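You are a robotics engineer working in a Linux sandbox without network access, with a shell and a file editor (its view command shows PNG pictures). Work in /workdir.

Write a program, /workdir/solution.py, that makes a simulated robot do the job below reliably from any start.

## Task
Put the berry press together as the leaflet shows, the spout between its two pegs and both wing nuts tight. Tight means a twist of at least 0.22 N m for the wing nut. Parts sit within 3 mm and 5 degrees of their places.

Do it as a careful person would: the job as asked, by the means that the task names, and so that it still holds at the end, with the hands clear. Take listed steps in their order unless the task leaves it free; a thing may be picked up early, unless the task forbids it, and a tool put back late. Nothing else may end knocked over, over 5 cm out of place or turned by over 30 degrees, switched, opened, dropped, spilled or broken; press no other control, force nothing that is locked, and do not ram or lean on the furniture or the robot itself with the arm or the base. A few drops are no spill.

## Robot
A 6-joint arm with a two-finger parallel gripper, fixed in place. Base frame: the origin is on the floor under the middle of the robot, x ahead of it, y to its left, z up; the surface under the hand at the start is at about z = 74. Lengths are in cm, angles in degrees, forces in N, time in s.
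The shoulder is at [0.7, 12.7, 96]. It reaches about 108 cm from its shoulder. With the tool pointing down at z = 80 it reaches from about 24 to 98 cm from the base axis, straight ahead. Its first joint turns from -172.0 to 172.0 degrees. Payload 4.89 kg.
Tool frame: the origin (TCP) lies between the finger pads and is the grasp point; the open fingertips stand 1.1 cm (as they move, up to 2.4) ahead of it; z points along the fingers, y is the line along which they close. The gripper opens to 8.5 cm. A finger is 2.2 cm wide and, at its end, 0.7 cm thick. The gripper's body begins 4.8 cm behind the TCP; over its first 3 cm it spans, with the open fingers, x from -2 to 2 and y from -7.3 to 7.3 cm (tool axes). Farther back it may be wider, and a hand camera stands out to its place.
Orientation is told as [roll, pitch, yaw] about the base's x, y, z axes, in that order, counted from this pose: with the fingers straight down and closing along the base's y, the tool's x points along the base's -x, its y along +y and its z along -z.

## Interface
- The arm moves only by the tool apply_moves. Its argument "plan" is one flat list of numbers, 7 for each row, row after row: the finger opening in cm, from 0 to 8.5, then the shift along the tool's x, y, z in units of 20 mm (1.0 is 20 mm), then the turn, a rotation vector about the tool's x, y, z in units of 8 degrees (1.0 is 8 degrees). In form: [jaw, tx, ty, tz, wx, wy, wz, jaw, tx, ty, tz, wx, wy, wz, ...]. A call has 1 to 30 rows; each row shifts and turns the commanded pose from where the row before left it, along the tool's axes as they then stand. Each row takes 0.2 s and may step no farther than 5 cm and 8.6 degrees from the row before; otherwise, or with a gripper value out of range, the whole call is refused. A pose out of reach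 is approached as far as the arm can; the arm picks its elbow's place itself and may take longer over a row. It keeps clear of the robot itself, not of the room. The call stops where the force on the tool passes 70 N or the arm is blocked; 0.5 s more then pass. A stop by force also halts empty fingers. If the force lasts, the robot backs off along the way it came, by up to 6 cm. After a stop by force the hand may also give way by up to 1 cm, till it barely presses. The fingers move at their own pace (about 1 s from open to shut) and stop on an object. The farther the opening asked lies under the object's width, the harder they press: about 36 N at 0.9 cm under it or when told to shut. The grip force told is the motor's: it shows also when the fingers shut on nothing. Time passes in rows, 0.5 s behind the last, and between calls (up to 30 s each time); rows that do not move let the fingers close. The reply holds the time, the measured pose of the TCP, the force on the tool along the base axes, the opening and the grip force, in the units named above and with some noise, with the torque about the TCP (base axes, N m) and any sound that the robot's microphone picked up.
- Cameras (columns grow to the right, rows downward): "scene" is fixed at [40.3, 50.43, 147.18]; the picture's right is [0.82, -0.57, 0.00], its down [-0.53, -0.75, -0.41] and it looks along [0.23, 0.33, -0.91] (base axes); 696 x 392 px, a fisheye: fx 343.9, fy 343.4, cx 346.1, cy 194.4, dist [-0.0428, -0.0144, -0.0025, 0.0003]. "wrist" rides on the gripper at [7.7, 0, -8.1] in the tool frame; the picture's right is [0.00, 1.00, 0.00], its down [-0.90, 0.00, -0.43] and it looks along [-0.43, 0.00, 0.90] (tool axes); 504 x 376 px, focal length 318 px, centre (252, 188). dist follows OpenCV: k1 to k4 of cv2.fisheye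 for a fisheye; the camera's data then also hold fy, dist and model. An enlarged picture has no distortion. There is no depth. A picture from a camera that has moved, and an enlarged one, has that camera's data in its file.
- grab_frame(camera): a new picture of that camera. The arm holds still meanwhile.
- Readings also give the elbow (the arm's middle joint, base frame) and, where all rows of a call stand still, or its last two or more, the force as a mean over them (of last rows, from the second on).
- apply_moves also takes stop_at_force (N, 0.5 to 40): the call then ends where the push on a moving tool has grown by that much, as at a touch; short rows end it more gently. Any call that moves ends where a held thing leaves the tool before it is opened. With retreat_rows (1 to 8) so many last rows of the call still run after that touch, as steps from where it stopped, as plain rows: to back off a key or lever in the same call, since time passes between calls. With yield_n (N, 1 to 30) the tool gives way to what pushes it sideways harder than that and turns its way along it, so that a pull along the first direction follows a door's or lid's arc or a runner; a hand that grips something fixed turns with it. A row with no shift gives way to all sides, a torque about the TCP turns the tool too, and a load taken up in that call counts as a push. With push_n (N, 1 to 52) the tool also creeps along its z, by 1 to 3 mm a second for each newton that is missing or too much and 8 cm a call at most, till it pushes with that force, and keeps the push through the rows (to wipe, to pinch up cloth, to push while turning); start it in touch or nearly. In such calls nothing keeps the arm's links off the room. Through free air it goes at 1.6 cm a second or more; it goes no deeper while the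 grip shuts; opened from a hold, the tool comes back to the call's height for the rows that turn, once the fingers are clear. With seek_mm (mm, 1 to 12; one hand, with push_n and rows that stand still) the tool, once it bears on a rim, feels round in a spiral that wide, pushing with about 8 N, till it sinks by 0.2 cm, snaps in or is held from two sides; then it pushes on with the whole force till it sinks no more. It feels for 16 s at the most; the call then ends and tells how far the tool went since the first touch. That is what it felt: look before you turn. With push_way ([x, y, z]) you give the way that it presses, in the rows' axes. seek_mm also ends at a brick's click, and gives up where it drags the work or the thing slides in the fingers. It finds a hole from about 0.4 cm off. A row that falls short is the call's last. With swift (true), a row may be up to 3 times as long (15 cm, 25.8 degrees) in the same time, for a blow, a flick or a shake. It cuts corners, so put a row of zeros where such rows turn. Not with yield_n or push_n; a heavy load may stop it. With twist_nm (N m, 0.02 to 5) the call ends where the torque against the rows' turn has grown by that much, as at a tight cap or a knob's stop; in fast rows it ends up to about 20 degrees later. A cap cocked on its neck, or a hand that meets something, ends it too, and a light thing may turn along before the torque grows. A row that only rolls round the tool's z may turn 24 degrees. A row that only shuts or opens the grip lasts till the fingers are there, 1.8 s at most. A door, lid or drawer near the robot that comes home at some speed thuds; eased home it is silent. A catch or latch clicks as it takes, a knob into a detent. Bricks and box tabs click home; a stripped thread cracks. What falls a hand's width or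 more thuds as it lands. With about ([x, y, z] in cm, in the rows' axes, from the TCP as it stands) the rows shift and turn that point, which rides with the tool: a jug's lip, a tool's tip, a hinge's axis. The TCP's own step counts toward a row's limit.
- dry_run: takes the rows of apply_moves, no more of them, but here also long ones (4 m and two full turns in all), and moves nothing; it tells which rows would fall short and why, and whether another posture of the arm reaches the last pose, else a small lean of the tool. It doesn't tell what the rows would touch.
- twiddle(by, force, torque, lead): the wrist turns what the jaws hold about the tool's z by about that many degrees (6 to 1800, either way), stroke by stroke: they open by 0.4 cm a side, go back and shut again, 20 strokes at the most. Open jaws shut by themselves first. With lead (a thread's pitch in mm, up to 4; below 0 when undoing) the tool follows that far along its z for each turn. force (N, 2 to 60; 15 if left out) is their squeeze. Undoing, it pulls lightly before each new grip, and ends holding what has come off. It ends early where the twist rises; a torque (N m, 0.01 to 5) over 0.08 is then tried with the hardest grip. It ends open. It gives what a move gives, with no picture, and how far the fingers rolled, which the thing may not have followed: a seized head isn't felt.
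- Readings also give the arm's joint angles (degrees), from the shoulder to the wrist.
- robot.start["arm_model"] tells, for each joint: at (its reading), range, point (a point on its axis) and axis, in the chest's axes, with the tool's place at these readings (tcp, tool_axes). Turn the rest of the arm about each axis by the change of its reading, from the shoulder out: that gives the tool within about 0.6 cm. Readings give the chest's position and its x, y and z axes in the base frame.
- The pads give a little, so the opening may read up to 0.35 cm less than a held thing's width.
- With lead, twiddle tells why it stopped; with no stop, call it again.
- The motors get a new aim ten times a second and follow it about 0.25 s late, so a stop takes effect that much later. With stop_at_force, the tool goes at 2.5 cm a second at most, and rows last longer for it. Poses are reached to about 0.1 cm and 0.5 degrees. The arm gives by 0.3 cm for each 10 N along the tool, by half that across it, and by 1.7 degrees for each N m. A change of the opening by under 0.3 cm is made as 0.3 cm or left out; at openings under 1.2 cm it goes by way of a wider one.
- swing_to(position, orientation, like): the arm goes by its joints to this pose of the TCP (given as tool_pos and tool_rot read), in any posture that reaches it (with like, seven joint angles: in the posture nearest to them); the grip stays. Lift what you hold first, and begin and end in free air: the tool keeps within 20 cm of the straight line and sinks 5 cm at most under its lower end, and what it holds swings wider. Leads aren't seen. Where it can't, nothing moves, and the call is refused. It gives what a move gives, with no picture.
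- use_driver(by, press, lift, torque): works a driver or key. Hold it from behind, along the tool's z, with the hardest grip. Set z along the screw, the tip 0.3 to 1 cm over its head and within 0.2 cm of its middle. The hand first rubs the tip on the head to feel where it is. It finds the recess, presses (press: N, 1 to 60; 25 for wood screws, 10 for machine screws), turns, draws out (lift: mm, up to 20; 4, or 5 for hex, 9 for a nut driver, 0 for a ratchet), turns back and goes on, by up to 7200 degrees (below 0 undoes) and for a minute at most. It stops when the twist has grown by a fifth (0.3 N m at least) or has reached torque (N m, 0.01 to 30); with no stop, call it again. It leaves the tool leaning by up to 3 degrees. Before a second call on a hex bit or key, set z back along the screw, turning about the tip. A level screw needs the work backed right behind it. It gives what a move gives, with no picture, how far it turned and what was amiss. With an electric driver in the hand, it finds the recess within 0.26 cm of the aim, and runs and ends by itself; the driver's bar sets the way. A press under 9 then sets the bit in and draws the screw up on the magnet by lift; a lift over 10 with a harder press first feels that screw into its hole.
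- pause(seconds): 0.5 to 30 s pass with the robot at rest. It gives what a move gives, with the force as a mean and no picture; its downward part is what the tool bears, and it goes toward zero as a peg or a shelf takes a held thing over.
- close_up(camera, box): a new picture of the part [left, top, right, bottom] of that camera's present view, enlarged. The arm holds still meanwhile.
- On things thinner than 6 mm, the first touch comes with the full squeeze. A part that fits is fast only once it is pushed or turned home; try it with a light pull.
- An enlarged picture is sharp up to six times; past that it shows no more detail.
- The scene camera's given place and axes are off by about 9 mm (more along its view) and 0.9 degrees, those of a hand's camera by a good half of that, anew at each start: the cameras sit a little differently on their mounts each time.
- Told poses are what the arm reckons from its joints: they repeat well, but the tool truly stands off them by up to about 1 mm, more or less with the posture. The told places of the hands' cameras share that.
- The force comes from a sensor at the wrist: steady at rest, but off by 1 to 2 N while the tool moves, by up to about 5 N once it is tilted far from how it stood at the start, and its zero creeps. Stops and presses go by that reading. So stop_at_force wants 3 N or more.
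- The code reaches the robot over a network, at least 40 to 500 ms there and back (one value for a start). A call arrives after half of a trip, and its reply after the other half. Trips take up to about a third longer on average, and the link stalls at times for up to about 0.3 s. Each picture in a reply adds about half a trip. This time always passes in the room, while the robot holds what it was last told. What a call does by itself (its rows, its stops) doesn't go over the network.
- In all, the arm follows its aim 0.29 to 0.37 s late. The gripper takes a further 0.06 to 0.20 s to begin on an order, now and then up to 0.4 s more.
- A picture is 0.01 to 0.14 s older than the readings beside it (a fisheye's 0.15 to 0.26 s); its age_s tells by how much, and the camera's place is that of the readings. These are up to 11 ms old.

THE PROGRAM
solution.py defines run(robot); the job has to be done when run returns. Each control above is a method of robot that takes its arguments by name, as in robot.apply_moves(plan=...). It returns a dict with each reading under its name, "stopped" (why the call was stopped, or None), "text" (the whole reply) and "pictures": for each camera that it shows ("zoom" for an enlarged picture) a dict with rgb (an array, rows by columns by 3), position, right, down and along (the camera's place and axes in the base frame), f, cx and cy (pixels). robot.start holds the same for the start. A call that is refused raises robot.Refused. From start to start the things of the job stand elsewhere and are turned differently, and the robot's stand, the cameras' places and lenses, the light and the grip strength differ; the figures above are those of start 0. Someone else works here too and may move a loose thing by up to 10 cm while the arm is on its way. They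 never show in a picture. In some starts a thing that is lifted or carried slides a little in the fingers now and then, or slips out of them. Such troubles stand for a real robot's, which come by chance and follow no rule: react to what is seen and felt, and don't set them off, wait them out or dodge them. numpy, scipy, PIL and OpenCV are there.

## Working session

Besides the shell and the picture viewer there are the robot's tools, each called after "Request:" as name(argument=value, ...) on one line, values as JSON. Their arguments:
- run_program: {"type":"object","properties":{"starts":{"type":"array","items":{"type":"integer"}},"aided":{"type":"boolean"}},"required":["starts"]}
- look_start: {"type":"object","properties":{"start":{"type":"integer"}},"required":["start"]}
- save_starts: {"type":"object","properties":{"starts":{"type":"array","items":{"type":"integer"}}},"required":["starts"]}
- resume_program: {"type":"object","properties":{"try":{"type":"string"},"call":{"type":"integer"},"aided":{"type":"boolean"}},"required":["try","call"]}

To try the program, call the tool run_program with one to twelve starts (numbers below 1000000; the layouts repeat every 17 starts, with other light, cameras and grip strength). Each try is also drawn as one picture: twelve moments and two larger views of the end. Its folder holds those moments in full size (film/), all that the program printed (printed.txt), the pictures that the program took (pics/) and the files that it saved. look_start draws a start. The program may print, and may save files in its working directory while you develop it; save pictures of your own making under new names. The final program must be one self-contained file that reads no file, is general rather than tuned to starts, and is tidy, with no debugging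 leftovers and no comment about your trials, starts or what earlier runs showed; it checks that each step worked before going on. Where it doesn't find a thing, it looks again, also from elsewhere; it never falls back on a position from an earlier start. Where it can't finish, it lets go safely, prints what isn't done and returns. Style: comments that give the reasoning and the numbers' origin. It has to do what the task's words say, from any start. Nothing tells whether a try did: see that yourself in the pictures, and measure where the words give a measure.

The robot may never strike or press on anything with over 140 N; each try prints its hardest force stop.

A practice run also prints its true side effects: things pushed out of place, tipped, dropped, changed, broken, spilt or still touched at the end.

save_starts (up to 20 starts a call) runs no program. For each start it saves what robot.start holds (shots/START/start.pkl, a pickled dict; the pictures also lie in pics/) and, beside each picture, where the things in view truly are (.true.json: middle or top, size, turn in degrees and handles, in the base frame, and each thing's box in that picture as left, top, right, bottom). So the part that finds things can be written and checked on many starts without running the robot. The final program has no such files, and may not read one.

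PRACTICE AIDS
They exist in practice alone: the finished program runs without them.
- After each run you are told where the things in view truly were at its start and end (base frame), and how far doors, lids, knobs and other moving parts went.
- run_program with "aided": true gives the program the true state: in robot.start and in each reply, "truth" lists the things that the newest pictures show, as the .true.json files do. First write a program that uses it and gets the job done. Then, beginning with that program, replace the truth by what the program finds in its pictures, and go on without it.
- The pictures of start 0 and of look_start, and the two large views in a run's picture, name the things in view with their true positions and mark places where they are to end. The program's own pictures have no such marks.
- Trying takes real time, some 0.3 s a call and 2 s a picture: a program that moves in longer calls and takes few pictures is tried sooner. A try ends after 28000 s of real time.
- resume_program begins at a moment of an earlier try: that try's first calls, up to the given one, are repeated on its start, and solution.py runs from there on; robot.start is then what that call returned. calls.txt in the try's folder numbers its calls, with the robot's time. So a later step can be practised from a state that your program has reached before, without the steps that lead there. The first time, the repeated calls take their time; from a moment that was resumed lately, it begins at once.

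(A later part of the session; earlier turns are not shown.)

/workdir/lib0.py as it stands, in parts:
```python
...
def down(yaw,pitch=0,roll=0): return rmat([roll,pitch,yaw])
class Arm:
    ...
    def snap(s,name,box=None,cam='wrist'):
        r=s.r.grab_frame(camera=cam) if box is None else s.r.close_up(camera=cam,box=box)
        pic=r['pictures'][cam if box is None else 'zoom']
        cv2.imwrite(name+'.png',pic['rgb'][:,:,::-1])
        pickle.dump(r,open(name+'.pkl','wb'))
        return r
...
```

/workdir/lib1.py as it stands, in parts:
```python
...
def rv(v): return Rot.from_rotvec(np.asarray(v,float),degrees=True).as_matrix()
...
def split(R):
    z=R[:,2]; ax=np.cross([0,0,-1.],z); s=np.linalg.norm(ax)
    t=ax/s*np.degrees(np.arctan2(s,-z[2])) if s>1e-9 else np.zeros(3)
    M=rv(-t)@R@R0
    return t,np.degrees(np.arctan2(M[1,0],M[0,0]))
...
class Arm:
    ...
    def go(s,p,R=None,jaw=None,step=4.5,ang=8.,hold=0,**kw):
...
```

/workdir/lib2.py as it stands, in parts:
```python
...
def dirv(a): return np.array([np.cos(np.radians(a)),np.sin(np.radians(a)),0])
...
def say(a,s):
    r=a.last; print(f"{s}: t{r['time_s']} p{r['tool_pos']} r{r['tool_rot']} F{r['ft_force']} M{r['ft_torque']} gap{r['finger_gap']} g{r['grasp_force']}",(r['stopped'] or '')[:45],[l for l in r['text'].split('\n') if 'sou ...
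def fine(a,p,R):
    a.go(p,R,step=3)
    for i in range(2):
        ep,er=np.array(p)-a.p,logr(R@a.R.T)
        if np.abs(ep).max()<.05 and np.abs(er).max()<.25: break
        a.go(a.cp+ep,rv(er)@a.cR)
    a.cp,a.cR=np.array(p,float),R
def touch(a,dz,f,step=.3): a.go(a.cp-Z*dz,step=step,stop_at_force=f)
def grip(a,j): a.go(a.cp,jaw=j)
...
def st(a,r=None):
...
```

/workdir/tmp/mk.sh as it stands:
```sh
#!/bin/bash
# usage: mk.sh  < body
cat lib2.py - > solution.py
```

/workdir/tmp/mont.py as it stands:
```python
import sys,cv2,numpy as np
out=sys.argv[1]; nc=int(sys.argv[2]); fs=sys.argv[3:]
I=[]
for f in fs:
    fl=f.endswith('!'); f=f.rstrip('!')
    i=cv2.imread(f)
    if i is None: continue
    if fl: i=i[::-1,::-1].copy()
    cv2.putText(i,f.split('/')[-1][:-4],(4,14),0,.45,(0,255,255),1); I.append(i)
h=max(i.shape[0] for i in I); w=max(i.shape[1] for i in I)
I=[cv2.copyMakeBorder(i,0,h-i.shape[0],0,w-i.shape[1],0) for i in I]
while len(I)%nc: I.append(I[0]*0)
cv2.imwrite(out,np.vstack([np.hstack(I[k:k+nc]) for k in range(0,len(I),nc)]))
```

View /workdir/tmp/leaf.png

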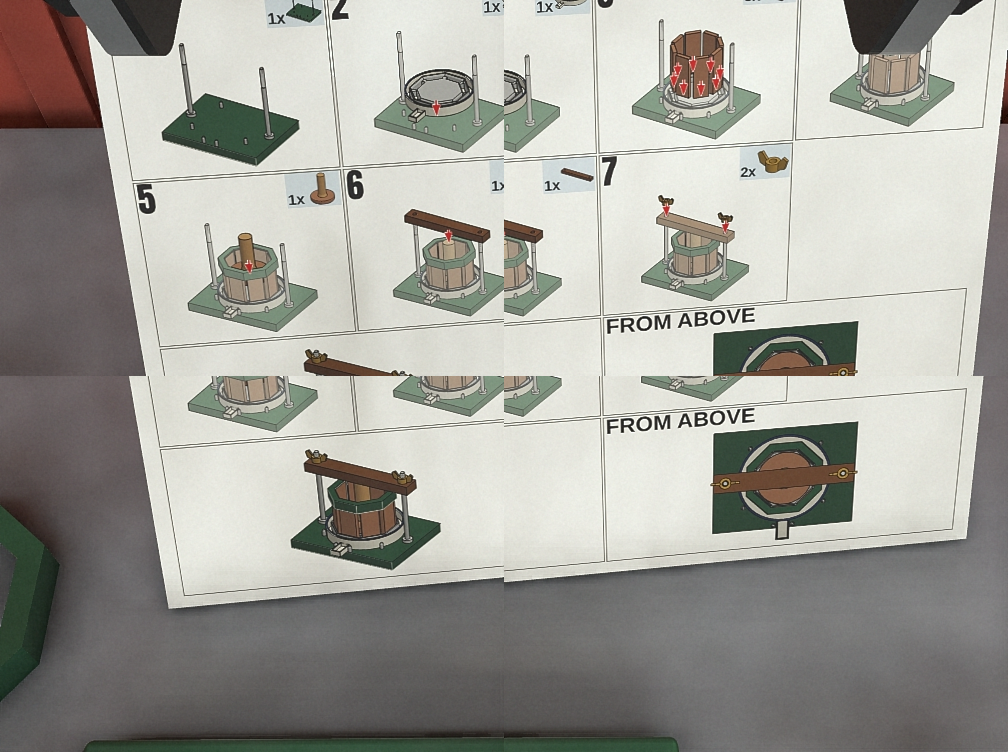

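```bash
cd /workdir/runs; python3 ../tmp/mont.py ../tmp/m2.png 2 011_start0/u0.png 011_start0/u1.png 014_start0/w1.png 011_start0/a0.png
```

```text
(no output)
```

View /workdir/tmp/m2.png

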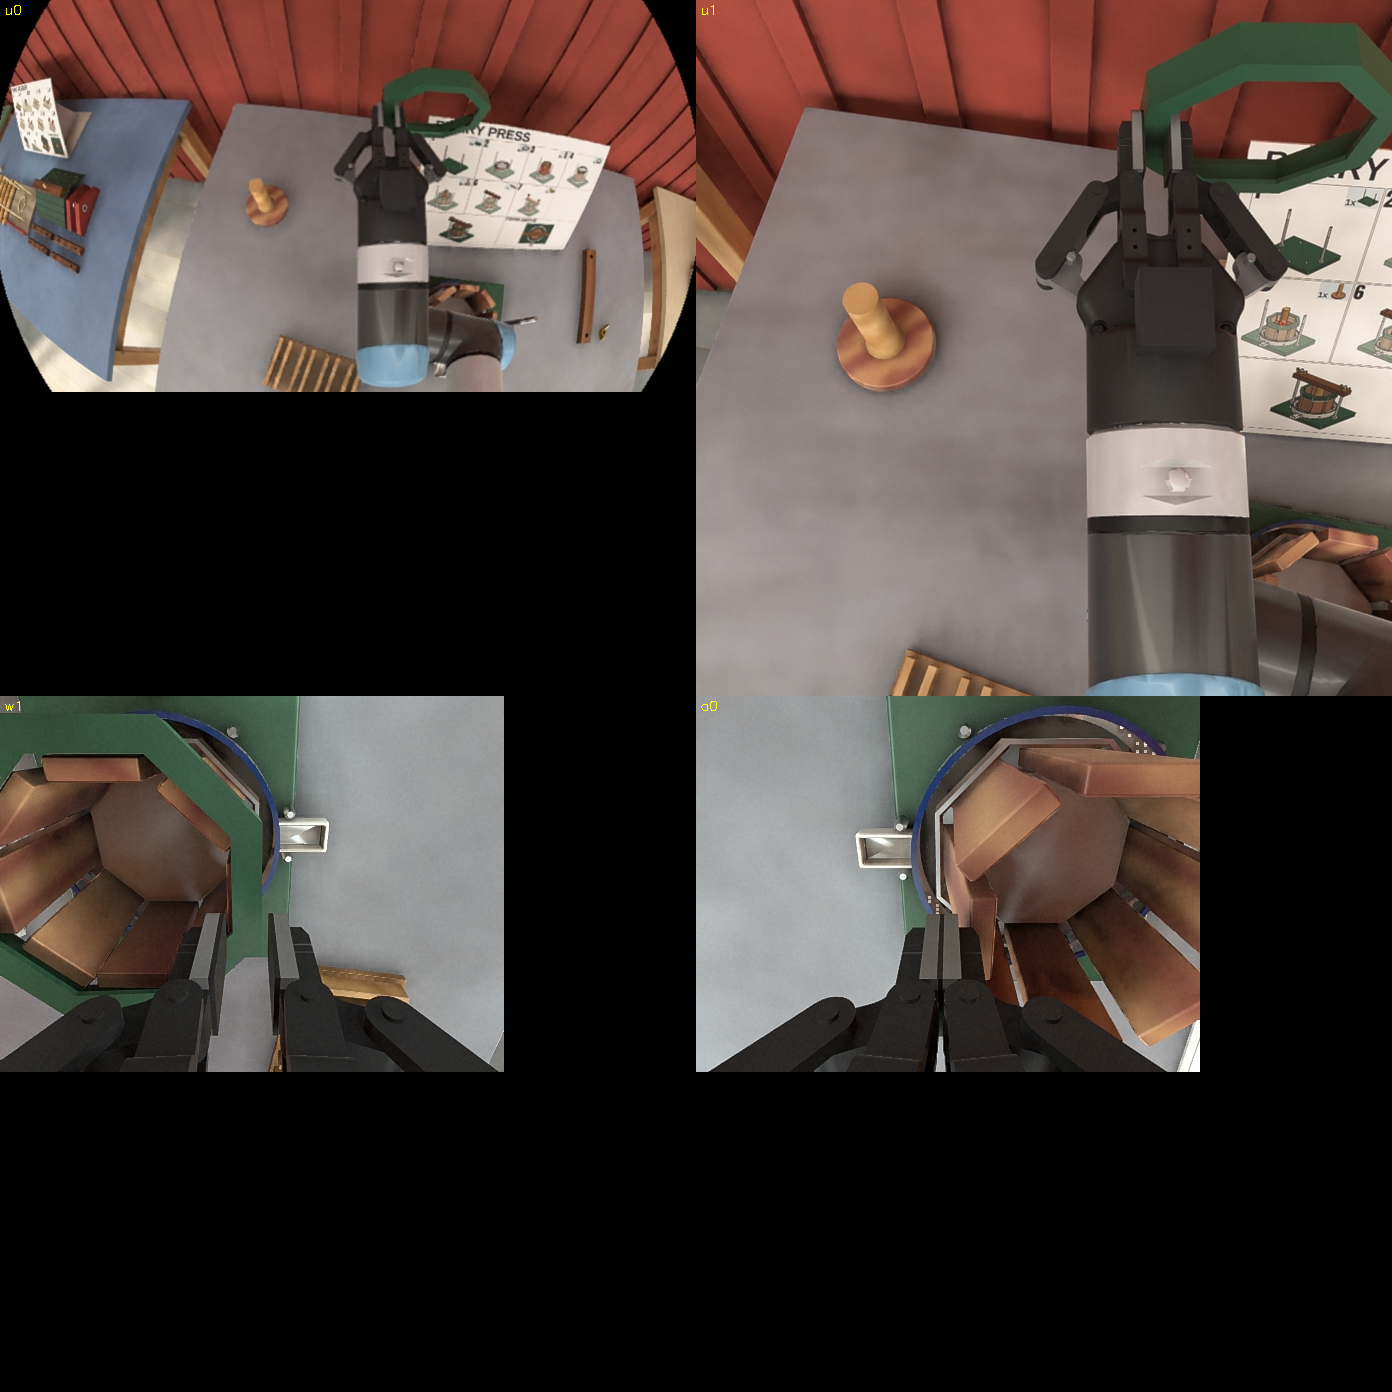

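```bash
cd /workdir; tail -3 runs/013_start0/calls.txt; tmp/mk.sh <<'E'
def run(robot):
    a=Arm(robot); a.jaw=2.2
    p=B+dirv(Bw-90)*5.95+dirv(Bw)*.77; R=down(Bw+180)
    fine(a,p+Z*92.1,R); touch(a,2.5,4); say(a,'touch'); st(a)
    a.go(a.cp+Z*.12); grip(a,0); say(a,'grip'); st(a)
    for k in range(7):
        a.go(a.cp-dirv(Bw)*.15,hold=2); say(a,f'drag'); st(a)
    grip(a,1.8); say(a,'open'); st(a)
    a.go(a.cp+Z*3,step=1); st(a,a.snap('w1')); 
E
```

```text
176 320.5 s grab_frame
177 326.4 s pause
178 326.6 s close_up
```

Request:
resume_program(try="013_start0", call=178, aided=true)

```text
start 0: the program ran to its end; ended at 351 s after 16 calls; force stops 0; side effects: none; picture: runs/015_start0/film.png
truly, at the start (base frame, cm): juice pan middle [73.4, 20.1, 75.4], turned -43.0 degrees; press stave middle [22.8, 50.7, 80.3], turned 36.0 degrees; press stave middle [25.8, 46.7, 80.3], turned 36.0 degrees; press stave middle [28.8, 42.7, 80.3], turned 36.0 degrees; press stave middle [31.8, 38.6, 80.3], turned 36.0 degrees; press stave middle [28.3, 54.7, 80.3], turned 36.0 degrees; press stave middle [31.3, 50.7, 80.3], turned 36.0 degrees; press stave middle [34.2, 46.7, 80.3], turned 36.0 degrees; press stave middle [37.2, 42.7, 80.3], turned 36.0 degrees; basket hoop middle [52.4, 67.5, 75.1], turned -126.0 degrees; press ram middle [42.1, 84.0, 80.0], turned 45.0 degrees; press beam middle [92.5, 17.3, 75.1], turned 43.0 degrees; wing nut middle [64.5, -2.7, 75.2], turned 135.0 degrees; wing nut middle [90.7, 5.1, 75.2], turned 18.0 degrees; berry press base middle [58.7, 39.6, 84.8], turned -45.0 degrees; stave holder middle [30.0, 46.7, 75.4], turned -54.0 degrees
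truly, at the end (base frame, cm): juice pan middle [57.4, 38.4, 78.0], turned -45.0 degrees; press stave middle [54.6, 35.6, 82.5], turned -45.0 degrees; press stave middle [58.6, 33.9, 82.5], turned 0.0 degrees; press stave middle [64.4, 39.6, 82.5], turned -90.0 degrees; press stave middle [54.9, 43.4, 82.5], turned -135.0 degrees; press stave middle [53.1, 39.7, 82.5], turned 90.0 degrees; press stave middle [58.6, 45.2, 82.5], turned 180.0 degrees; press stave middle [62.7, 43.5, 82.5], turned -45.0 degrees; press stave middle [62.7, 35.5, 82.5], turned 45.0 degrees; basket hoop middle [59.0, 39.3, 87.2], turned -44.0 degrees; press ram middle [42.1, 84.0, 80.0], turned 45.0 degrees; press beam middle [92.5, 17.3, 75.1], turned 43.0 degrees; wing nut middle [64.5, -2.7, 75.2], turned 135.0 degrees; wing nut middle [90.7, 5.1, 75.2], turned 18.0 degrees; berry press base middle [58.7, 39.6, 84.8], turned -45.0 degrees; stave holder middle [30.0, 46.7, 75.4], turned -54.0 degrees
ap1.32 g36.2  
       pan(-0.01,-1.86,78.0 w-45 t0) -0:0.09/0 -135:-0.28/3 -180:-0.32/4 -45:0.01/0 -90:-0.02/1 135:-0.21/3 45:-0.12/1 89:0.01/0 hoop(0.77,0.05,87.2 w-45 t0)
drag: t338.1 p[54.98, 34.93, 89.72] r[0.0, 0.1, 134.8] F[1.3, -1.4, 0.1] M[0.01, -0.1, -0.01] gap1.32 g35.8  
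       pan(-0.01,-1.86,78.0 w-45 t0) -0:0.09/0 -135:-0.18/2 -180:-0.32/4 -45:0.01/0 -91:0.05/1 135:-0.21/2 45:-0.02/0 89:0.01/0 hoop(0.63,0.05,87.2 w-45 t0)
drag: t339.7 p[54.86, 35.03, 89.71] r[0.1, 0.2, 134.7] F[2.1, -1.7, 0.7] M[-0.05, -0.08, -0.05] gap1.32 g35.9  
       pan(-0.01,-1.86,78.0 w-45 t0) -136:-0.08/2 -180:-0.18/3 -1:0.02/0 -46:0.01/0 -92:0.05/1 135:-0.11/2 45:-0.02/0 89:0.01/0 hoop(0.49,0.05,87.2 w-45 t0)
drag: t341.2 p[54.81, 35.06, 89.72] r[0.1, 0.3, 134.8] F[2.0, -1.7, 0.4] M[-0.09, -0.11, -0.03] gap1.32 g36.2  
       pan(-0.08,-1.79,78.0 w-45 t0) -136:-0.08/2 -180:-0.18/3 -1:0.02/0 -46:0.01/0 -92:0.05/1 135:-0.11/1 45:-0.02/0 89:0.01/0 hoop(0.42,-0.02,87.2 w-45 t0)
drag: t342.8 p[54.72, 35.17, 89.76] r[0.1, 0.5, 134.7] F[2.9, -3.0, 2.4] M[-0.16, -0.13, -0.01] gap1.32 g36.3  
       pan(-0.08,-1.79,78.0 w-45 t0) -136:0.02/1 -179:-0.11/2 -1:0.02/0 -46:0.01/0 -93:0.13/2 135:-0.01/1 45:-0.02/0 90:-0.06/0 hoop(0.28,-0.02,87.2 w-45 t0)
drag: t344.3 p[54.65, 35.28, 89.78] r[0.2, 0.6, 134.7] F[3.4, -3.4, 3.4] M[-0.18, -0.16, -0.04] gap1.32 g36.3  
       pan(-0.08,-1.79,78.0 w-45 t0) -136:0.02/1 -180:-0.04/1 -1:0.02/0 -46:0.01/0 -94:0.06/3 z82.6 135:-0.01/0 45:-0.02/0 91:0.01/0 hoop(0.21,0.05,87.2 w-45 t1)
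drag: t345.9 p[54.53, 35.38, 89.82] r[0.0, 0.9, 134.6] F[4.8, -3.5, 3.3] M[-0.26, -0.28, -0.1] gap1.32 g35.8  
       pan(-0.08,-1.79,78.0 w-45 t0) -136:0.02/0 -180:0.10/0 -1:0.02/0 -46:0.01/0 -94:0.06/3 z82.6 135:0.09/0 45:-0.02/0 91:-0.06/1 hoop(0.07,0.05,87.3 w-45 t1)
drag: t347.4 p[54.43, 35.46, 89.84] r[0.0, 0.9, 134.5] F[5.0, -4.0, 2.7] M[-0.23, -0.33, -0.15] gap1.32 g35.4  
       pan(-0.08,-1.79,78.0 w-45 t0) -136:0.12/0 -180:0.10/0 -1:0.02/0 -46:0.01/0 -95:0.07/4 z82.6 136:0.09/0 45:-0.02/0 91:-0.06/1 z82.6 hoop(-0.07,0.05,87.3 w-46 t1)
open: t349.2 p[54.42, 35.48, 89.85] r[0.1, 1.0, 134.5] F[0.1, -0.7, 0.2] M[0.09, 0.0, 0.03] gap1.83 g0.0  
       pan(-0.08,-1.79,78.0 w-45 t0) -136:-0.08/2 -180:-0.32/4 -1:0.02/0 -46:0.01/0 -91:0.05/0 136:-0.11/2 45:-0.02/0 89:-0.13/1 hoop(0.42,-0.02,87.2 w-44 t0)
       pan(-0.08,-1.79,78.0 w-45 t0) -136:-0.08/2 -180:-0.32/4 -1:0.02/0 -46:0.01/0 -91:0.05/0 136:-0.11/2 45:-0.02/0 89:-0.13/1 hoop(0.42,-0.02,87.2 w-44 t0)
```

```bash
cd /workdir; tmp/mk.sh <<'E'
def run(robot):
    a=Arm(robot); a.jaw=0
    p=B+dirv(Bw-90)*6; R=down(Bw+180); W=rv([0,0,-Bw])
    for dx,dy in [(0,0),(.2,0),(.4,0),(-.2,0),(-.4,0),(0,.2),(0,-.2),(0,.35),(0,-.35),(.2,.2),(-.2,.2),(.2,-.2),(-.2,-.2)]:
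        fine(a,p+dirv(Bw)*dx+dirv(Bw+90)*dy+Z*92.3,R); r=robot.pause(seconds=.5); F0=np.array(r['ft_force']); M0=np.array(r['ft_torque'])
        for z in (91.8,91.6,91.4,91.2,91,90.8,90.6):
            a.go([*a.cp[:2],z],hold=2); F=W@(a.last['ft_force']-F0)
            if F[2]>3: break
        print(dx,dy,'p',np.round(W@(a.p-B),2),'F',np.round(F,1),'M',np.round(W@(a.last['ft_torque']-M0),2)); st(a)
        a.go([*a.cp[:2],92.5])
E
```

```text
(no output)
```

Request:
resume_program(try="012_start0", call=169, aided=true)

```text
start 0: the program ran to its end; ended at 456 s after 103 calls; force stops 0; side effects: bp hoop is still touched; picture: runs/016_start0/film.png
truly, at the start (base frame, cm): juice pan middle [73.4, 20.1, 75.4], turned -43.0 degrees; press stave middle [22.8, 50.7, 80.3], turned 36.0 degrees; press stave middle [25.8, 46.7, 80.3], turned 36.0 degrees; press stave middle [28.8, 42.7, 80.3], turned 36.0 degrees; press stave middle [31.8, 38.6, 80.3], turned 36.0 degrees; press stave middle [28.3, 54.7, 80.3], turned 36.0 degrees; press stave middle [31.3, 50.7, 80.3], turned 36.0 degrees; press stave middle [34.2, 46.7, 80.3], turned 36.0 degrees; press stave middle [37.2, 42.7, 80.3], turned 36.0 degrees; basket hoop middle [52.4, 67.5, 75.1], turned -126.0 degrees; press ram middle [42.1, 84.0, 80.0], turned 45.0 degrees; press beam middle [92.5, 17.3, 75.1], turned 43.0 degrees; wing nut middle [64.5, -2.7, 75.2], turned 135.0 degrees; wing nut middle [90.7, 5.1, 75.2], turned 18.0 degrees; berry press base middle [58.7, 39.6, 84.8], turned -45.0 degrees; stave holder middle [30.0, 46.7, 75.4], turned -54.0 degrees
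truly, at the end (base frame, cm): juice pan middle [57.4, 38.4, 78.0], turned -45.0 degrees; press stave middle [54.7, 35.6, 82.5], turned -45.0 degrees; press stave middle [58.6, 33.9, 82.5], turned 0.0 degrees; press stave middle [64.4, 39.6, 82.5], turned -90.0 degrees; press stave middle [55.0, 43.8, 85.3], turned -135.0 degrees; press stave middle [53.0, 39.7, 82.5], turned 90.0 degrees; press stave middle [58.7, 45.6, 82.5], turned 180.0 degrees; press stave middle [62.8, 43.6, 82.5], turned -45.0 degrees; press stave middle [62.7, 35.5, 82.5], turned 44.0 degrees; basket hoop middle [58.5, 39.6, 90.7], turned -45.0 degrees; press ram middle [42.1, 84.0, 80.0], turned 45.0 degrees; press beam middle [92.5, 17.3, 75.1], turned 43.0 degrees; wing nut middle [64.5, -2.7, 75.2], turned 135.0 degrees; wing nut middle [90.7, 5.1, 75.2], turned 18.0 degrees; berry press base middle [58.7, 39.6, 84.8], turned -45.0 degrees; stave holder middle [30.0, 46.7, 75.4], turned -54.0 degrees
[ 0.18 -0.02 -0.02]
       pan(-0.01,-1.86,78.0 w-45 t0) -0:0.09/0 -135:-0.08/0 -45:0.01/0 -89:0.05/0 135:-0.01/0 179:-0.11/0 45:-0.02/0 89:0.01/0 hoop(0.56,-0.02,89.1 w-45 t1)
-0.2 0 p [-0.11 -6.04 91.35] F [ 0.6 -0.6  4.3] M [ 0.13 -0.12 -0.03]
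       pan(-0.01,-1.86,78.0 w-45 t0) -0:0.09/0 -135:-0.08/0 -45:0.01/0 -89:0.05/0 135:-0.01/0 179:-0.04/1 45:-0.02/0 89:0.01/0 hoop(-0.00,-0.02,88.9 w-45 t1)
-0.4 0 p [-0.41 -5.99 91.66] F [-0.2 -0.9  3.3] M [ 0.16 -0.25 -0.02]
       pan(-0.08,-1.79,78.0 w-45 t0) -135:0.02/0 -1:0.02/0 -46:0.01/0 -91:0.05/0 135:-0.01/0 179:0.03/0 45:-0.02/0 89:0.01/0 hoop(-0.36,0.05,89.2 w-45 t1)
0 0.2 p [ 2.000e-02 -5.830e+00  9.126e+01] F [ 1.  -1.1  5.7] M [0.05 0.16 0.05]
       pan(-0.08,-1.79,78.0 w-45 t0) -0:-0.05/0 -135:-0.08/1 -46:0.01/0 -90:-0.02/1 135:-0.01/0 179:0.03/0 45:-0.02/0 89:0.01/0 hoop(0.07,0.19,88.8 w-45 t1)
0 -0.2 p [ 2.000e-02 -6.190e+00  9.133e+01] F [0.6 0.9 4.4] M [ 0.2   0.14 -0.02]
       pan(-0.08,-1.79,78.0 w-45 t0) -135:0.02/0 -1:0.02/0 -46:0.01/0 -91:0.05/0 135:-0.01/0 179:0.03/0 45:-0.02/0 89:0.01/0 hoop(0.07,-0.23,88.8 w-45 t1)
0 0.35 p [ 3.000e-02 -5.590e+00  9.177e+01] F [ 0.5 -0.1  5.9] M [-0.06 -0.03  0.  ]
       pan(-0.08,-1.79,78.0 w-45 t0) -136:0.02/0 -1:0.02/0 -46:0.01/0 -90:-0.02/0 135:-0.01/0 179:0.03/0 45:-0.02/0 89:0.01/0 hoop(0.14,0.40,89.2 w-45 t1)
0 -0.35 p [-0.   -6.35 90.9 ] F [-0.  -0.6  3.3] M [ 0.4  -0.06  0.01]
       pan(-0.08,-1.79,78.0 w-45 t0) -136:0.02/0 -1:0.02/0 -46:0.01/0 -90:-0.02/0 135:-0.01/0 179:0.03/0 45:-0.02/0 90:0.08/1 hoop(-0.00,-0.30,88.7 w-45 t4)
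0.2 0.2 p [ 0.21 -5.85 91.69] F [0.7 1.  4. ] M [-0.21  0.18  0.05]
       pan(-0.08,-1.79,78.0 w-45 t0) -136:0.02/0 -1:0.02/0 -46:0.01/0 -90:-0.02/0 135:-0.01/0 179:0.03/0 45:-0.02/0 89:0.01/0 hoop(0.21,0.19,89.4 w-45 t3)
-0.2 0.2 p [-0.17 -5.91 90.7 ] F [ 1.  -1.1  4. ] M [0.01 0.04 0.01]
       pan(-0.08,-1.79,78.0 w-45 t0) -0:-0.05/0 -136:0.02/0 -46:-0.09/1 -90:-0.02/0 135:-0.01/0 179:0.03/0 45:-0.02/0 89:0.01/0 hoop(-0.15,0.12,88.4 w-45 t3)
0.2 -0.2 p [ 0.19 -6.16 90.81] F [0.1 0.9 3.4] M [ 0.3   0.21 -0.07]
       pan(-0.08,-1.79,78.0 w-45 t0) -136:0.02/1 -1:0.02/0 -46:0.01/0 -90:-0.02/0 134:0.29/4 z82.6 177:-0.10/9 z83.6 45:-0.02/0 89:0.01/0 hoop(0.21,-0.09,89.1 w-45 t9)
-0.2 -0.2 p [-0.15 -6.21 90.7 ] F [-0.  -0.1  4.7] M [0.06 0.06 0.02]
       pan(-0.08,-1.79,78.0 w-45 t0) -0:-0.05/0 -136:0.02/0 -46:0.01/0 -90:-0.02/0 134:0.29/4 z82.6 176:-0.02/9 z83.6 45:-0.02/0 89:0.01/0 hoop(-0.15,-0.16,88.9 w-45 t9)
```

```bash
cd /workdir; sed 's/pan([^)]*)//' runs/016_start0/printed.txt
```

```text
0 0 p [ 0.   -6.04 91.51] F [1.3 0.4 4.5] M [ 0.08 -0.07 -0.11]
        -0:0.09/0 -135:0.02/0 -45:0.01/0 -89:0.05/0 135:-0.01/0 179:0.03/0 45:-0.02/0 89:0.01/0 hoop(0.07,0.05,88.9 w-45 t0)
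0.2 0 p [ 0.26 -6.02 91.1 ] F [ 0.7 -0.7  4.3] M [0.16 0.19 0.04]
        -0:0.09/0 -135:-0.08/1 -45:0.01/0 -89:0.05/0 135:-0.11/1 179:-0.11/1 45:-0.02/0 89:0.01/0 hoop(0.42,-0.02,88.5 w-45 t1)
0.4 0 p [ 0.44 -6.03 91.7 ] F [ 3.  -1.1  3.7] M [ 0.18 -0.02 -0.02]
        -0:0.09/0 -135:-0.08/0 -45:0.01/0 -89:0.05/0 135:-0.01/0 179:-0.11/0 45:-0.02/0 89:0.01/0 hoop(0.56,-0.02,89.1 w-45 t1)
-0.2 0 p [-0.11 -6.04 91.35] F [ 0.6 -0.6  4.3] M [ 0.13 -0.12 -0.03]
        -0:0.09/0 -135:-0.08/0 -45:0.01/0 -89:0.05/0 135:-0.01/0 179:-0.04/1 45:-0.02/0 89:0.01/0 hoop(-0.00,-0.02,88.9 w-45 t1)
-0.4 0 p [-0.41 -5.99 91.66] F [-0.2 -0.9  3.3] M [ 0.16 -0.25 -0.02]
        -135:0.02/0 -1:0.02/0 -46:0.01/0 -91:0.05/0 135:-0.01/0 179:0.03/0 45:-0.02/0 89:0.01/0 hoop(-0.36,0.05,89.2 w-45 t1)
0 0.2 p [ 2.000e-02 -5.830e+00  9.126e+01] F [ 1.  -1.1  5.7] M [0.05 0.16 0.05]
        -0:-0.05/0 -135:-0.08/1 -46:0.01/0 -90:-0.02/1 135:-0.01/0 179:0.03/0 45:-0.02/0 89:0.01/0 hoop(0.07,0.19,88.8 w-45 t1)
0 -0.2 p [ 2.000e-02 -6.190e+00  9.133e+01] F [0.6 0.9 4.4] M [ 0.2   0.14 -0.02]
        -135:0.02/0 -1:0.02/0 -46:0.01/0 -91:0.05/0 135:-0.01/0 179:0.03/0 45:-0.02/0 89:0.01/0 hoop(0.07,-0.23,88.8 w-45 t1)
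0 0.35 p [ 3.000e-02 -5.590e+00  9.177e+01] F [ 0.5 -0.1  5.9] M [-0.06 -0.03  0.  ]
        -136:0.02/0 -1:0.02/0 -46:0.01/0 -90:-0.02/0 135:-0.01/0 179:0.03/0 45:-0.02/0 89:0.01/0 hoop(0.14,0.40,89.2 w-45 t1)
0 -0.35 p [-0.   -6.35 90.9 ] F [-0.  -0.6  3.3] M [ 0.4  -0.06  0.01]
        -136:0.02/0 -1:0.02/0 -46:0.01/0 -90:-0.02/0 135:-0.01/0 179:0.03/0 45:-0.02/0 90:0.08/1 hoop(-0.00,-0.30,88.7 w-45 t4)
0.2 0.2 p [ 0.21 -5.85 91.69] F [0.7 1.  4. ] M [-0.21  0.18  0.05]
        -136:0.02/0 -1:0.02/0 -46:0.01/0 -90:-0.02/0 135:-0.01/0 179:0.03/0 45:-0.02/0 89:0.01/0 hoop(0.21,0.19,89.4 w-45 t3)
-0.2 0.2 p [-0.17 -5.91 90.7 ] F [ 1.  -1.1  4. ] M [0.01 0.04 0.01]
        -0:-0.05/0 -136:0.02/0 -46:-0.09/1 -90:-0.02/0 135:-0.01/0 179:0.03/0 45:-0.02/0 89:0.01/0 hoop(-0.15,0.12,88.4 w-45 t3)
0.2 -0.2 p [ 0.19 -6.16 90.81] F [0.1 0.9 3.4] M [ 0.3   0.21 -0.07]
        -136:0.02/1 -1:0.02/0 -46:0.01/0 -90:-0.02/0 134:0.29/4 z82.6 177:-0.10/9 z83.6 45:-0.02/0 89:0.01/0 hoop(0.21,-0.09,89.1 w-45 t9)
-0.2 -0.2 p [-0.15 -6.21 90.7 ] F [-0.  -0.1  4.7] M [0.06 0.06 0.02]
        -0:-0.05/0 -136:0.02/0 -46:0.01/0 -90:-0.02/0 134:0.29/4 z82.6 176:-0.02/9 z83.6 45:-0.02/0 89:0.01/0 hoop(-0.15,-0.16,88.9 w-45 t9)
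```

```bash
cd /workdir; python3 - <<'E'
import cv2,numpy as np
im=cv2.imread('runs/006_start0/hoop3z.png')[150:300,60:440].astype(np.float32)
im=np.clip((im/110)**.7*255,0,255).astype(np.uint8)
a=cv2.resize(im,None,fx=3.2,fy=3.2,interpolation=cv2.INTER_CUBIC)
f=cv2.imread('runs/016_start0/film.png'); print(f.shape)
b=f[600:,:1216]
cv2.imwrite('tmp/m1.png',np.vstack([a[:,:1216],b]))
E
```

```text
(1000, 1280, 3)
```

View /workdir/tmp/m1.png

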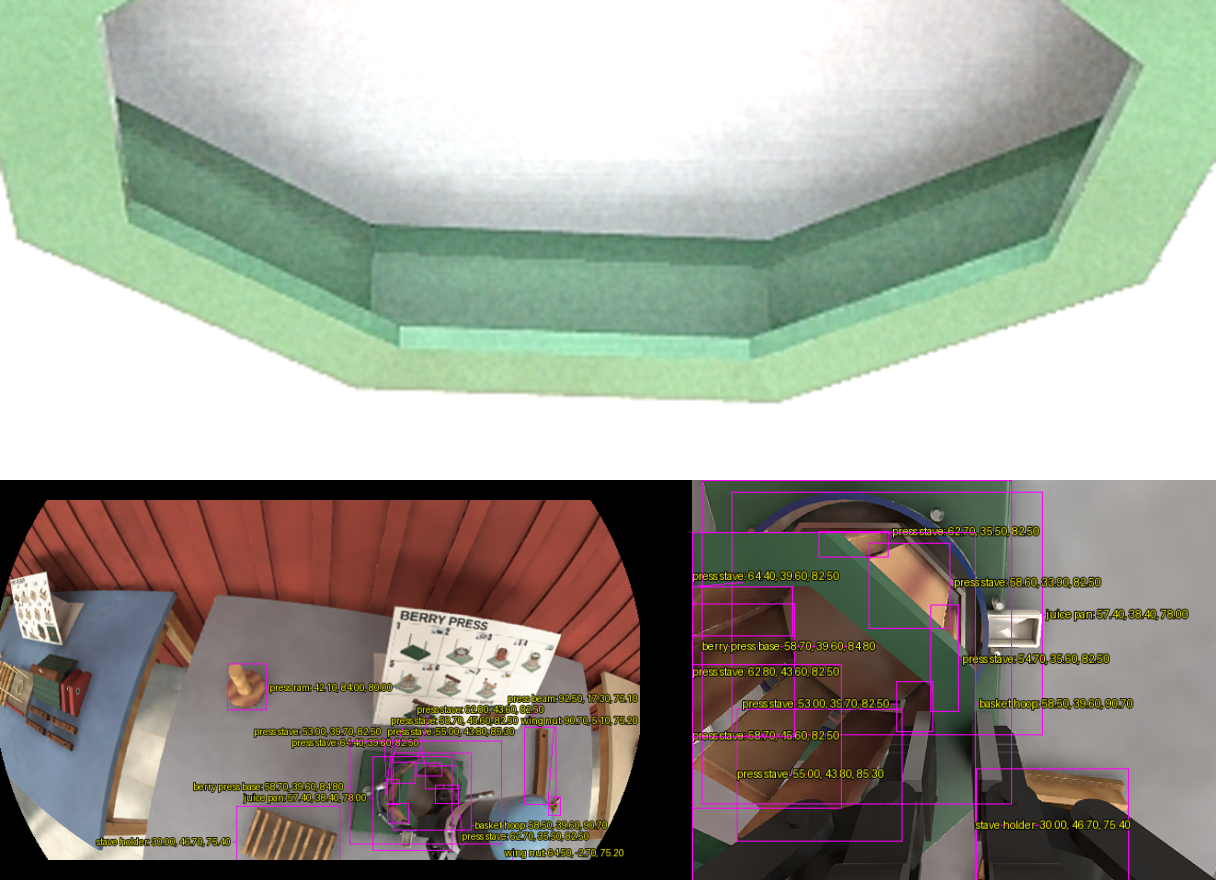

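```bash
cd /workdir; tail -1 runs/016_start0/calls.txt; tmp/mk.sh <<'E'
def run(robot):
    a=Arm(robot); a.jaw=0
    st(a,a.snap('s0',[400,290,490,358],'scene')); say(a,'0')
    a.go(a.cp+Z*2,step=.5,hold=2); st(a,a.snap('s1',[410,290,500,358],'scene')); say(a,'1')
    a.go(a.cp+Z*10,step=1,hold=2); st(a,a.snap('s2',[420,280,540,370],'scene')); say(a,'2')
    a.go(a.cp+dirv(110)*22,step=2,hold=2); st(a,a.snap('s3',[250,150,520,350],'scene')); say(a,'3')
E
```

```text
272 456.2 s apply_moves
```

Request:
resume_program(try="016_start0", call=272, aided=true)

```text
start 0: the program ran to its end; ended at 467 s after 7 calls; force stops 0; side effects: bp hoop is still touched; picture: runs/017_start0/film.png
truly, at the start (base frame, cm): juice pan middle [73.4, 20.1, 75.4], turned -43.0 degrees; press stave middle [22.8, 50.7, 80.3], turned 36.0 degrees; press stave middle [25.8, 46.7, 80.3], turned 36.0 degrees; press stave middle [28.8, 42.7, 80.3], turned 36.0 degrees; press stave middle [31.8, 38.6, 80.3], turned 36.0 degrees; press stave middle [28.3, 54.7, 80.3], turned 36.0 degrees; press stave middle [31.3, 50.7, 80.3], turned 36.0 degrees; press stave middle [34.2, 46.7, 80.3], turned 36.0 degrees; press stave middle [37.2, 42.7, 80.3], turned 36.0 degrees; basket hoop middle [52.4, 67.5, 75.1], turned -126.0 degrees; press ram middle [42.1, 84.0, 80.0], turned 45.0 degrees; press beam middle [92.5, 17.3, 75.1], turned 43.0 degrees; wing nut middle [64.5, -2.7, 75.2], turned 135.0 degrees; wing nut middle [90.7, 5.1, 75.2], turned 18.0 degrees; berry press base middle [58.7, 39.6, 84.8], turned -45.0 degrees; stave holder middle [30.0, 46.7, 75.4], turned -54.0 degrees
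truly, at the end (base frame, cm): juice pan middle [57.4, 38.4, 78.0], turned -45.0 degrees; press stave middle [64.4, 39.6, 82.5], turned -90.0 degrees; press stave middle [48.2, 63.3, 96.0], turned -138.0 degrees; press stave middle [58.7, 45.5, 82.5], turned 180.0 degrees; press stave middle [62.8, 43.6, 82.5], turned -45.0 degrees; press stave middle [62.7, 35.5, 82.5], turned 44.0 degrees; basket hoop middle [51.1, 60.2, 102.4], turned -45.0 degrees; press ram middle [42.1, 84.0, 80.0], turned 45.0 degrees; press beam middle [92.5, 17.3, 75.1], turned 43.0 degrees; stave holder middle [30.0, 46.7, 75.4], turned -54.0 degrees; berry press base middle [58.7, 39.6, 84.8], turned -45.0 degrees; leaflet middle [84.8, 52.8, 87.3], turned -40.0 degrees
       pan(-0.08,-1.79,78.0 w-45 t0) -136:0.02/0 -1:0.02/0 -46:0.01/0 -90:-0.02/0 135:0.29/3 177:-0.10/9 z85.3 45:-0.02/0 89:0.01/0 hoop(-0.15,-0.16,90.7 w-45 t8)
0: t456.2 p[54.2, 35.34, 92.46] r[-0.1, -0.1, 135.2] F[0.6, -0.4, -2.4] M[-0.02, 0.14, -0.01] gap1.32 g35.5  
       pan(-0.08,-1.79,78.0 w-45 t0) -136:0.02/0 -1:0.02/0 -46:0.01/0 -90:-0.02/0 135:0.29/3 177:-0.10/9 z87.3 45:-0.02/0 89:0.01/0 hoop(-0.15,-0.16,92.7 w-45 t8)
1: t458.8 p[54.2, 35.37, 94.48] r[-0.1, -0.1, 135.2] F[0.1, -0.4, -2.5] M[-0.03, 0.07, 0.0] gap1.32 g35.6  
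       pan(-0.08,-1.79,78.0 w-45 t0) -136:0.02/0 -1:0.02/0 -46:0.01/0 -90:-0.02/0 135:0.29/3 177:-0.03/9 z97.3 45:-0.02/0 89:0.01/0 hoop(-0.15,-0.16,102.6 w-45 t8)
2: t462.6 p[54.19, 35.38, 104.46] r[-0.1, -0.1, 135.2] F[0.2, 0.0, -2.3] M[-0.1, 0.11, -0.01] gap1.32 g36.0  
       pan(-0.08,-1.79,78.0 w-45 t0) -136:0.02/0 -1:0.02/0 -46:0.01/0 -90:-0.02/0 135:0.19/3 45:-0.02/0 89:0.01/0
3: t466.8 p[46.67, 56.04, 104.5] r[-0.1, -0.2, 135.2] F[0.8, -0.8, -2.0] M[0.02, 0.16, 0.01] gap1.32 g36.2
```

```bash
cd /workdir/runs/017_start0; python3 ../../tmp/mont.py ../../tmp/m1.png 2 s0.png s1.png s2.png s3.png
```

```text
(no output)
```

View /workdir/tmp/m1.png

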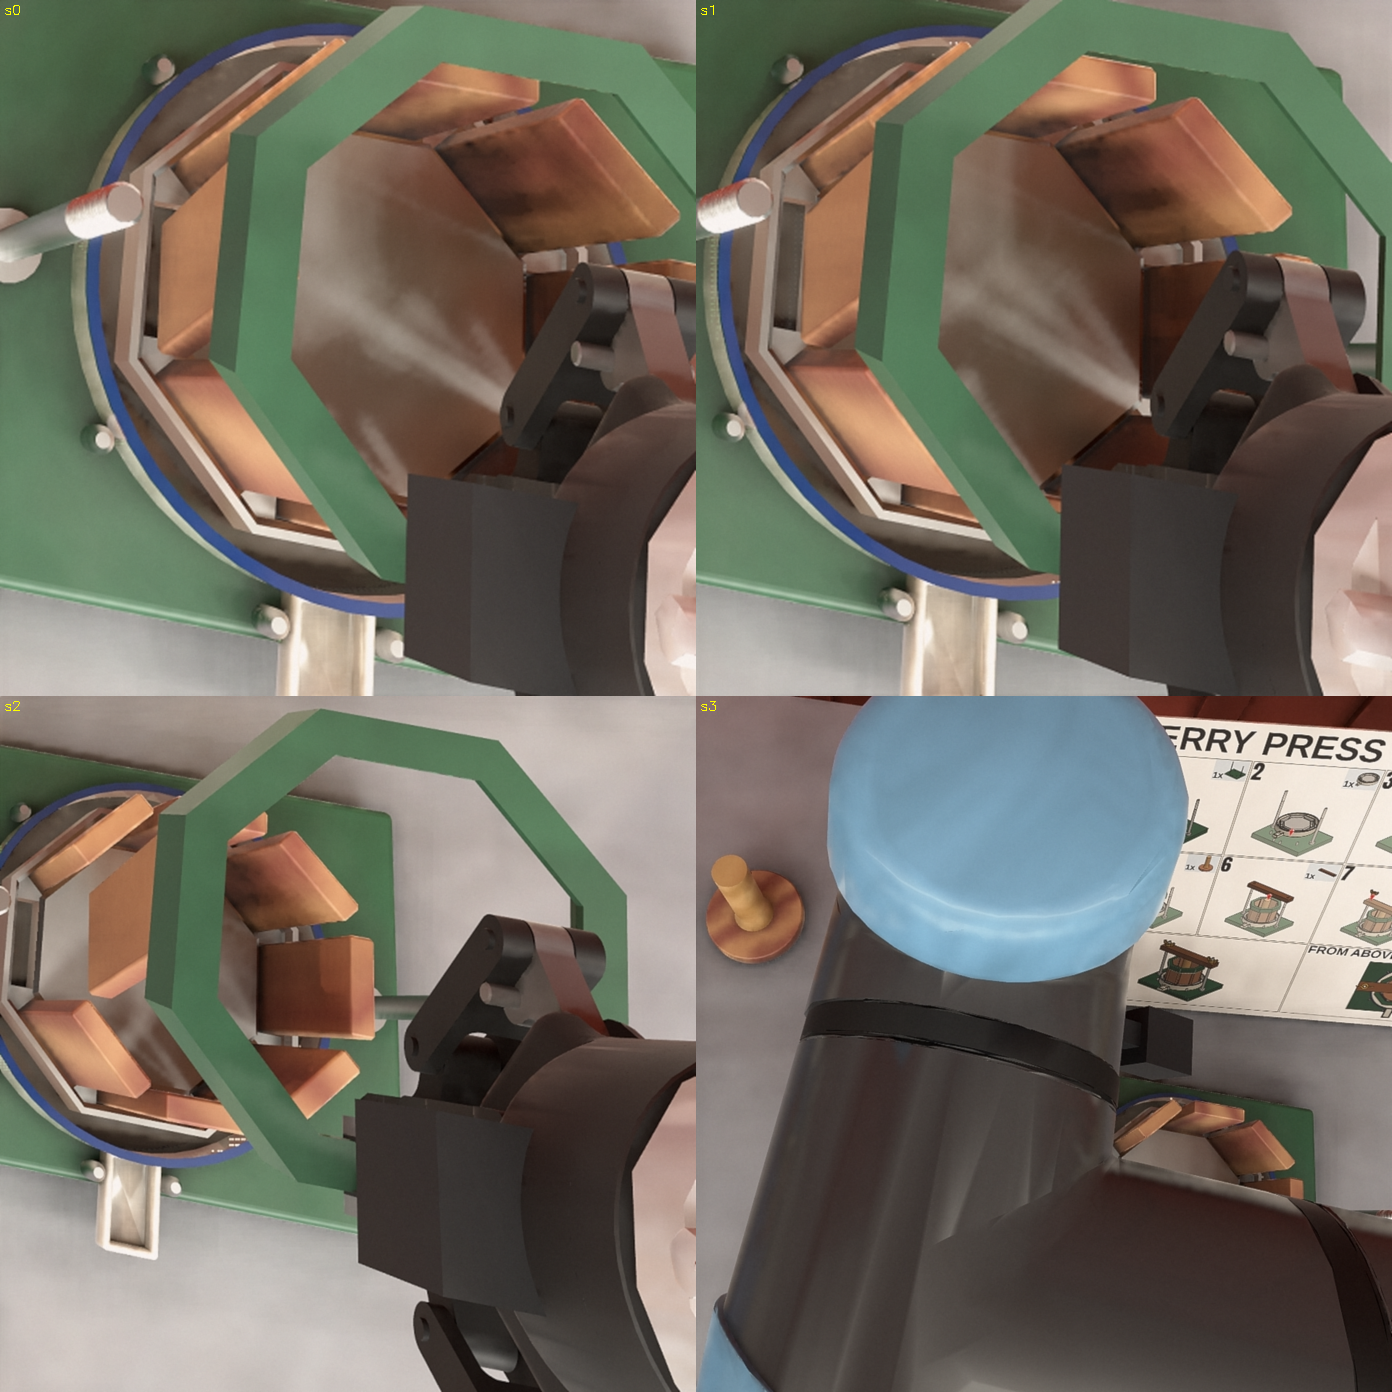

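```bash
cd /workdir
tmp/mk.sh <<'E'
def run(robot):
    a=Arm(robot); a.jaw=0
    p=B+dirv(Bw-90)*6; R=down(Bw+180); W=rv([0,0,-Bw])
    fine(a,p+Z*92.3,R); r=robot.pause(seconds=.5); F0=np.array(r['ft_force']); M0=np.array(r['ft_torque'])
    def show(s):
        print(s,'p',np.round(W@(a.p-B),2),'F',np.round(W@(a.last['ft_force']-F0),1),'M',np.round(W@(a.last['ft_torque']-M0),2),[l for l in a.last['text'].split('\n') if 'click' in l or 'sound' in l or 'heard' in l]); st(a)
    for z in (91.7,91.5,91.3,91.1,90.9):
        a.go(p+Z*z,step=.2,hold=3); show(f'down {z}')
        a.go(p+Z*(z+.9),step=.2,hold=3); show('   up')
E
```

```text
(no output)
```

Request:
resume_program(try="012_start0", call=169, aided=true)

```text
start 0: the program ran to its end; ended at 342 s after 12 calls; force stops 0; side effects: bp hoop is still touched; picture: runs/018_start0/film.png
truly, at the start (base frame, cm): juice pan middle [73.4, 20.1, 75.4], turned -43.0 degrees; press stave middle [22.8, 50.7, 80.3], turned 36.0 degrees; press stave middle [25.8, 46.7, 80.3], turned 36.0 degrees; press stave middle [28.8, 42.7, 80.3], turned 36.0 degrees; press stave middle [31.8, 38.6, 80.3], turned 36.0 degrees; press stave middle [28.3, 54.7, 80.3], turned 36.0 degrees; press stave middle [31.3, 50.7, 80.3], turned 36.0 degrees; press stave middle [34.2, 46.7, 80.3], turned 36.0 degrees; press stave middle [37.2, 42.7, 80.3], turned 36.0 degrees; basket hoop middle [52.4, 67.5, 75.1], turned -126.0 degrees; press ram middle [42.1, 84.0, 80.0], turned 45.0 degrees; press beam middle [92.5, 17.3, 75.1], turned 43.0 degrees; wing nut middle [64.5, -2.7, 75.2], turned 135.0 degrees; wing nut middle [90.7, 5.1, 75.2], turned 18.0 degrees; berry press base middle [58.7, 39.6, 84.8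], turned -45.0 degrees; stave holder middle [30.0, 46.7, 75.4], turned -54.0 degrees
truly, at the end (base frame, cm): juice pan middle [57.4, 38.3, 78.0], turned -45.0 degrees; press stave middle [54.6, 35.5, 82.5], turned -44.0 degrees; press stave middle [58.6, 33.9, 82.5], turned 0.0 degrees; press stave middle [64.4, 39.6, 82.5], turned -90.0 degrees; press stave middle [54.6, 43.6, 83.0], turned -135.0 degrees; press stave middle [52.9, 39.6, 82.5], turned 90.0 degrees; press stave middle [58.6, 45.3, 82.5], turned -180.0 degrees; press stave middle [62.7, 43.6, 82.5], turned -45.0 degrees; press stave middle [62.7, 35.5, 82.5], turned 45.0 degrees; basket hoop middle [58.8, 39.5, 89.3], turned -45.0 degrees; press ram middle [42.1, 84.0, 80.0], turned 45.0 degrees; press beam middle [92.5, 17.3, 75.1], turned 43.0 degrees; wing nut middle [64.5, -2.7, 75.2], turned 135.0 degrees; wing nut middle [90.7, 5.1, 75.2], turned 18.0 degrees; berry press base middle [58.7, 39.6, 84.8], turned -45.0 degrees; stave holder middle [30.0, 46.7, 75.4], turned -54.0 degrees
down 91.7 p [ 0.   -6.04 91.68] F [-0.6  0.3  0.9] M [-0.04 -0.06 -0.01] []
       pan(-0.01,-1.86,78.0 w-45 t0) -0:0.09/0 -135:0.02/0 -45:0.01/0 -89:0.05/0 135:-0.01/0 179:0.03/0 45:-0.02/0 89:0.01/0 hoop(0.07,-0.09,89.0 w-45 t0)
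   up p [ 1.000e-02 -6.010e+00  9.258e+01] F [-0.9 -0.1 -0.5] M [ 0.02 -0.12 -0.05] []
       pan(-0.01,-1.86,78.0 w-45 t0) -0:0.09/0 -135:0.02/0 -45:0.01/0 -89:0.05/0 135:-0.01/0 179:0.03/0 45:-0.02/0 89:0.01/0 hoop(-0.00,-0.02,89.9 w-45 t0)
down 91.5 p [ 1.00e-02 -6.05e+00  9.16e+01] F [-0.2 -0.1  2.3] M [ 0.05 -0.06 -0.03] []
       pan(-0.01,-1.86,78.0 w-45 t0) -0:0.09/0 -135:0.02/0 -45:0.01/0 -89:0.05/0 135:-0.01/0 179:0.03/0 45:-0.02/0 89:0.01/0 hoop(-0.00,-0.02,89.0 w-45 t0)
   up p [-3.00e-02 -5.99e+00  9.24e+01] F [-0.4 -0.2 -1. ] M [ 0.02 -0.08 -0.05] []
       pan(-0.01,-1.86,78.0 w-45 t0) -0:0.09/0 -135:0.02/0 -45:0.01/0 -89:0.05/0 135:-0.01/0 179:0.03/0 z83.3 45:-0.02/0 89:0.01/0 hoop(-0.00,-0.02,89.8 w-45 t0)
down 91.3 p [ 1.00e-02 -5.99e+00  9.15e+01] F [ 0.4 -0.9  3.9] M [ 0.13 -0.08 -0.06] []
       pan(-0.01,-1.86,78.0 w-45 t0) -0:0.09/0 -135:0.02/0 -45:0.01/0 -89:0.05/0 135:-0.01/0 179:0.03/0 45:-0.02/0 89:0.01/0 hoop(0.07,0.05,88.9 w-45 t0)
   up p [ 0.   -6.   92.16] F [-0.8  0.6 -0.6] M [-0.04 -0.14 -0.06] []
       pan(-0.01,-1.86,78.0 w-45 t0) -0:0.09/0 -135:0.02/0 -179:0.03/0 z83.2 -45:0.01/0 -89:0.05/0 135:-0.01/0 45:-0.02/0 89:0.01/0 hoop(-0.00,-0.02,89.5 w-45 t0)
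down 91.1 p [ 7.000e-02 -6.020e+00  9.141e+01] F [ 0.8 -1.8  5.7] M [ 0.11  0.01 -0.01] []
       pan(-0.01,-1.86,78.0 w-45 t0) -0:0.09/0 -135:0.02/0 -180:-0.04/1 -45:0.01/0 -89:0.05/0 135:-0.01/0 45:-0.02/0 89:0.01/0 hoop(0.14,-0.02,88.8 w-45 t1)
   up p [-2.000e-02 -6.020e+00  9.203e+01] F [-0.4  0.4 -0.9] M [-0.01 -0.23 -0.06] []
       pan(-0.01,-1.86,78.0 w-45 t0) -135:0.02/0 -179:0.03/1 z83.1 -1:0.02/0 -46:0.01/0 -89:0.05/0 135:-0.01/0 45:-0.02/0 89:0.01/0 hoop(0.14,-0.02,89.4 w-45 t0)
down 90.9 p [ 7.000e-02 -6.020e+00  9.126e+01] F [ 1.8 -2.1  6.7] M [ 0.14 -0.06 -0.05] []
       pan(-0.01,-1.86,78.0 w-45 t0) -135:0.02/0 -180:-0.04/1 -1:0.02/0 -46:0.01/0 -89:0.05/0 135:-0.01/0 45:-0.02/0 89:0.01/0 hoop(0.14,-0.02,88.7 w-45 t1)
   up p [ 0.   -6.   91.81] F [-0.2  0.4 -0.9] M [ 0.02 -0.18 -0.06] []
       pan(-0.01,-1.86,78.0 w-45 t0) -135:0.12/0 -179:0.03/1 z83.0 -1:0.02/0 -46:0.01/0 -90:0.12/0 136:-0.01/0 45:-0.02/0 90:-0.06/0 hoop(0.14,-0.02,89.3 w-45 t1)
```

```bash
cd /workdir; sed 's/pan([^)]*)//' runs/018_start0/printed.txt | head -8
```

```text
down 91.7 p [ 0.   -6.04 91.68] F [-0.6  0.3  0.9] M [-0.04 -0.06 -0.01] []
        -0:0.09/0 -135:0.02/0 -45:0.01/0 -89:0.05/0 135:-0.01/0 179:0.03/0 45:-0.02/0 89:0.01/0 hoop(0.07,-0.09,89.0 w-45 t0)
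   up p [ 1.000e-02 -6.010e+00  9.258e+01] F [-0.9 -0.1 -0.5] M [ 0.02 -0.12 -0.05] []
        -0:0.09/0 -135:0.02/0 -45:0.01/0 -89:0.05/0 135:-0.01/0 179:0.03/0 45:-0.02/0 89:0.01/0 hoop(-0.00,-0.02,89.9 w-45 t0)
down 91.5 p [ 1.00e-02 -6.05e+00  9.16e+01] F [-0.2 -0.1  2.3] M [ 0.05 -0.06 -0.03] []
        -0:0.09/0 -135:0.02/0 -45:0.01/0 -89:0.05/0 135:-0.01/0 179:0.03/0 45:-0.02/0 89:0.01/0 hoop(-0.00,-0.02,89.0 w-45 t0)
   up p [-3.00e-02 -5.99e+00  9.24e+01] F [-0.4 -0.2 -1. ] M [ 0.02 -0.08 -0.05] []
        -0:0.09/0 -135:0.02/0 -45:0.01/0 -89:0.05/0 135:-0.01/0 179:0.03/0 z83.3 45:-0.02/0 89:0.01/0 hoop(-0.00,-0.02,89.8 w-45 t0)
```

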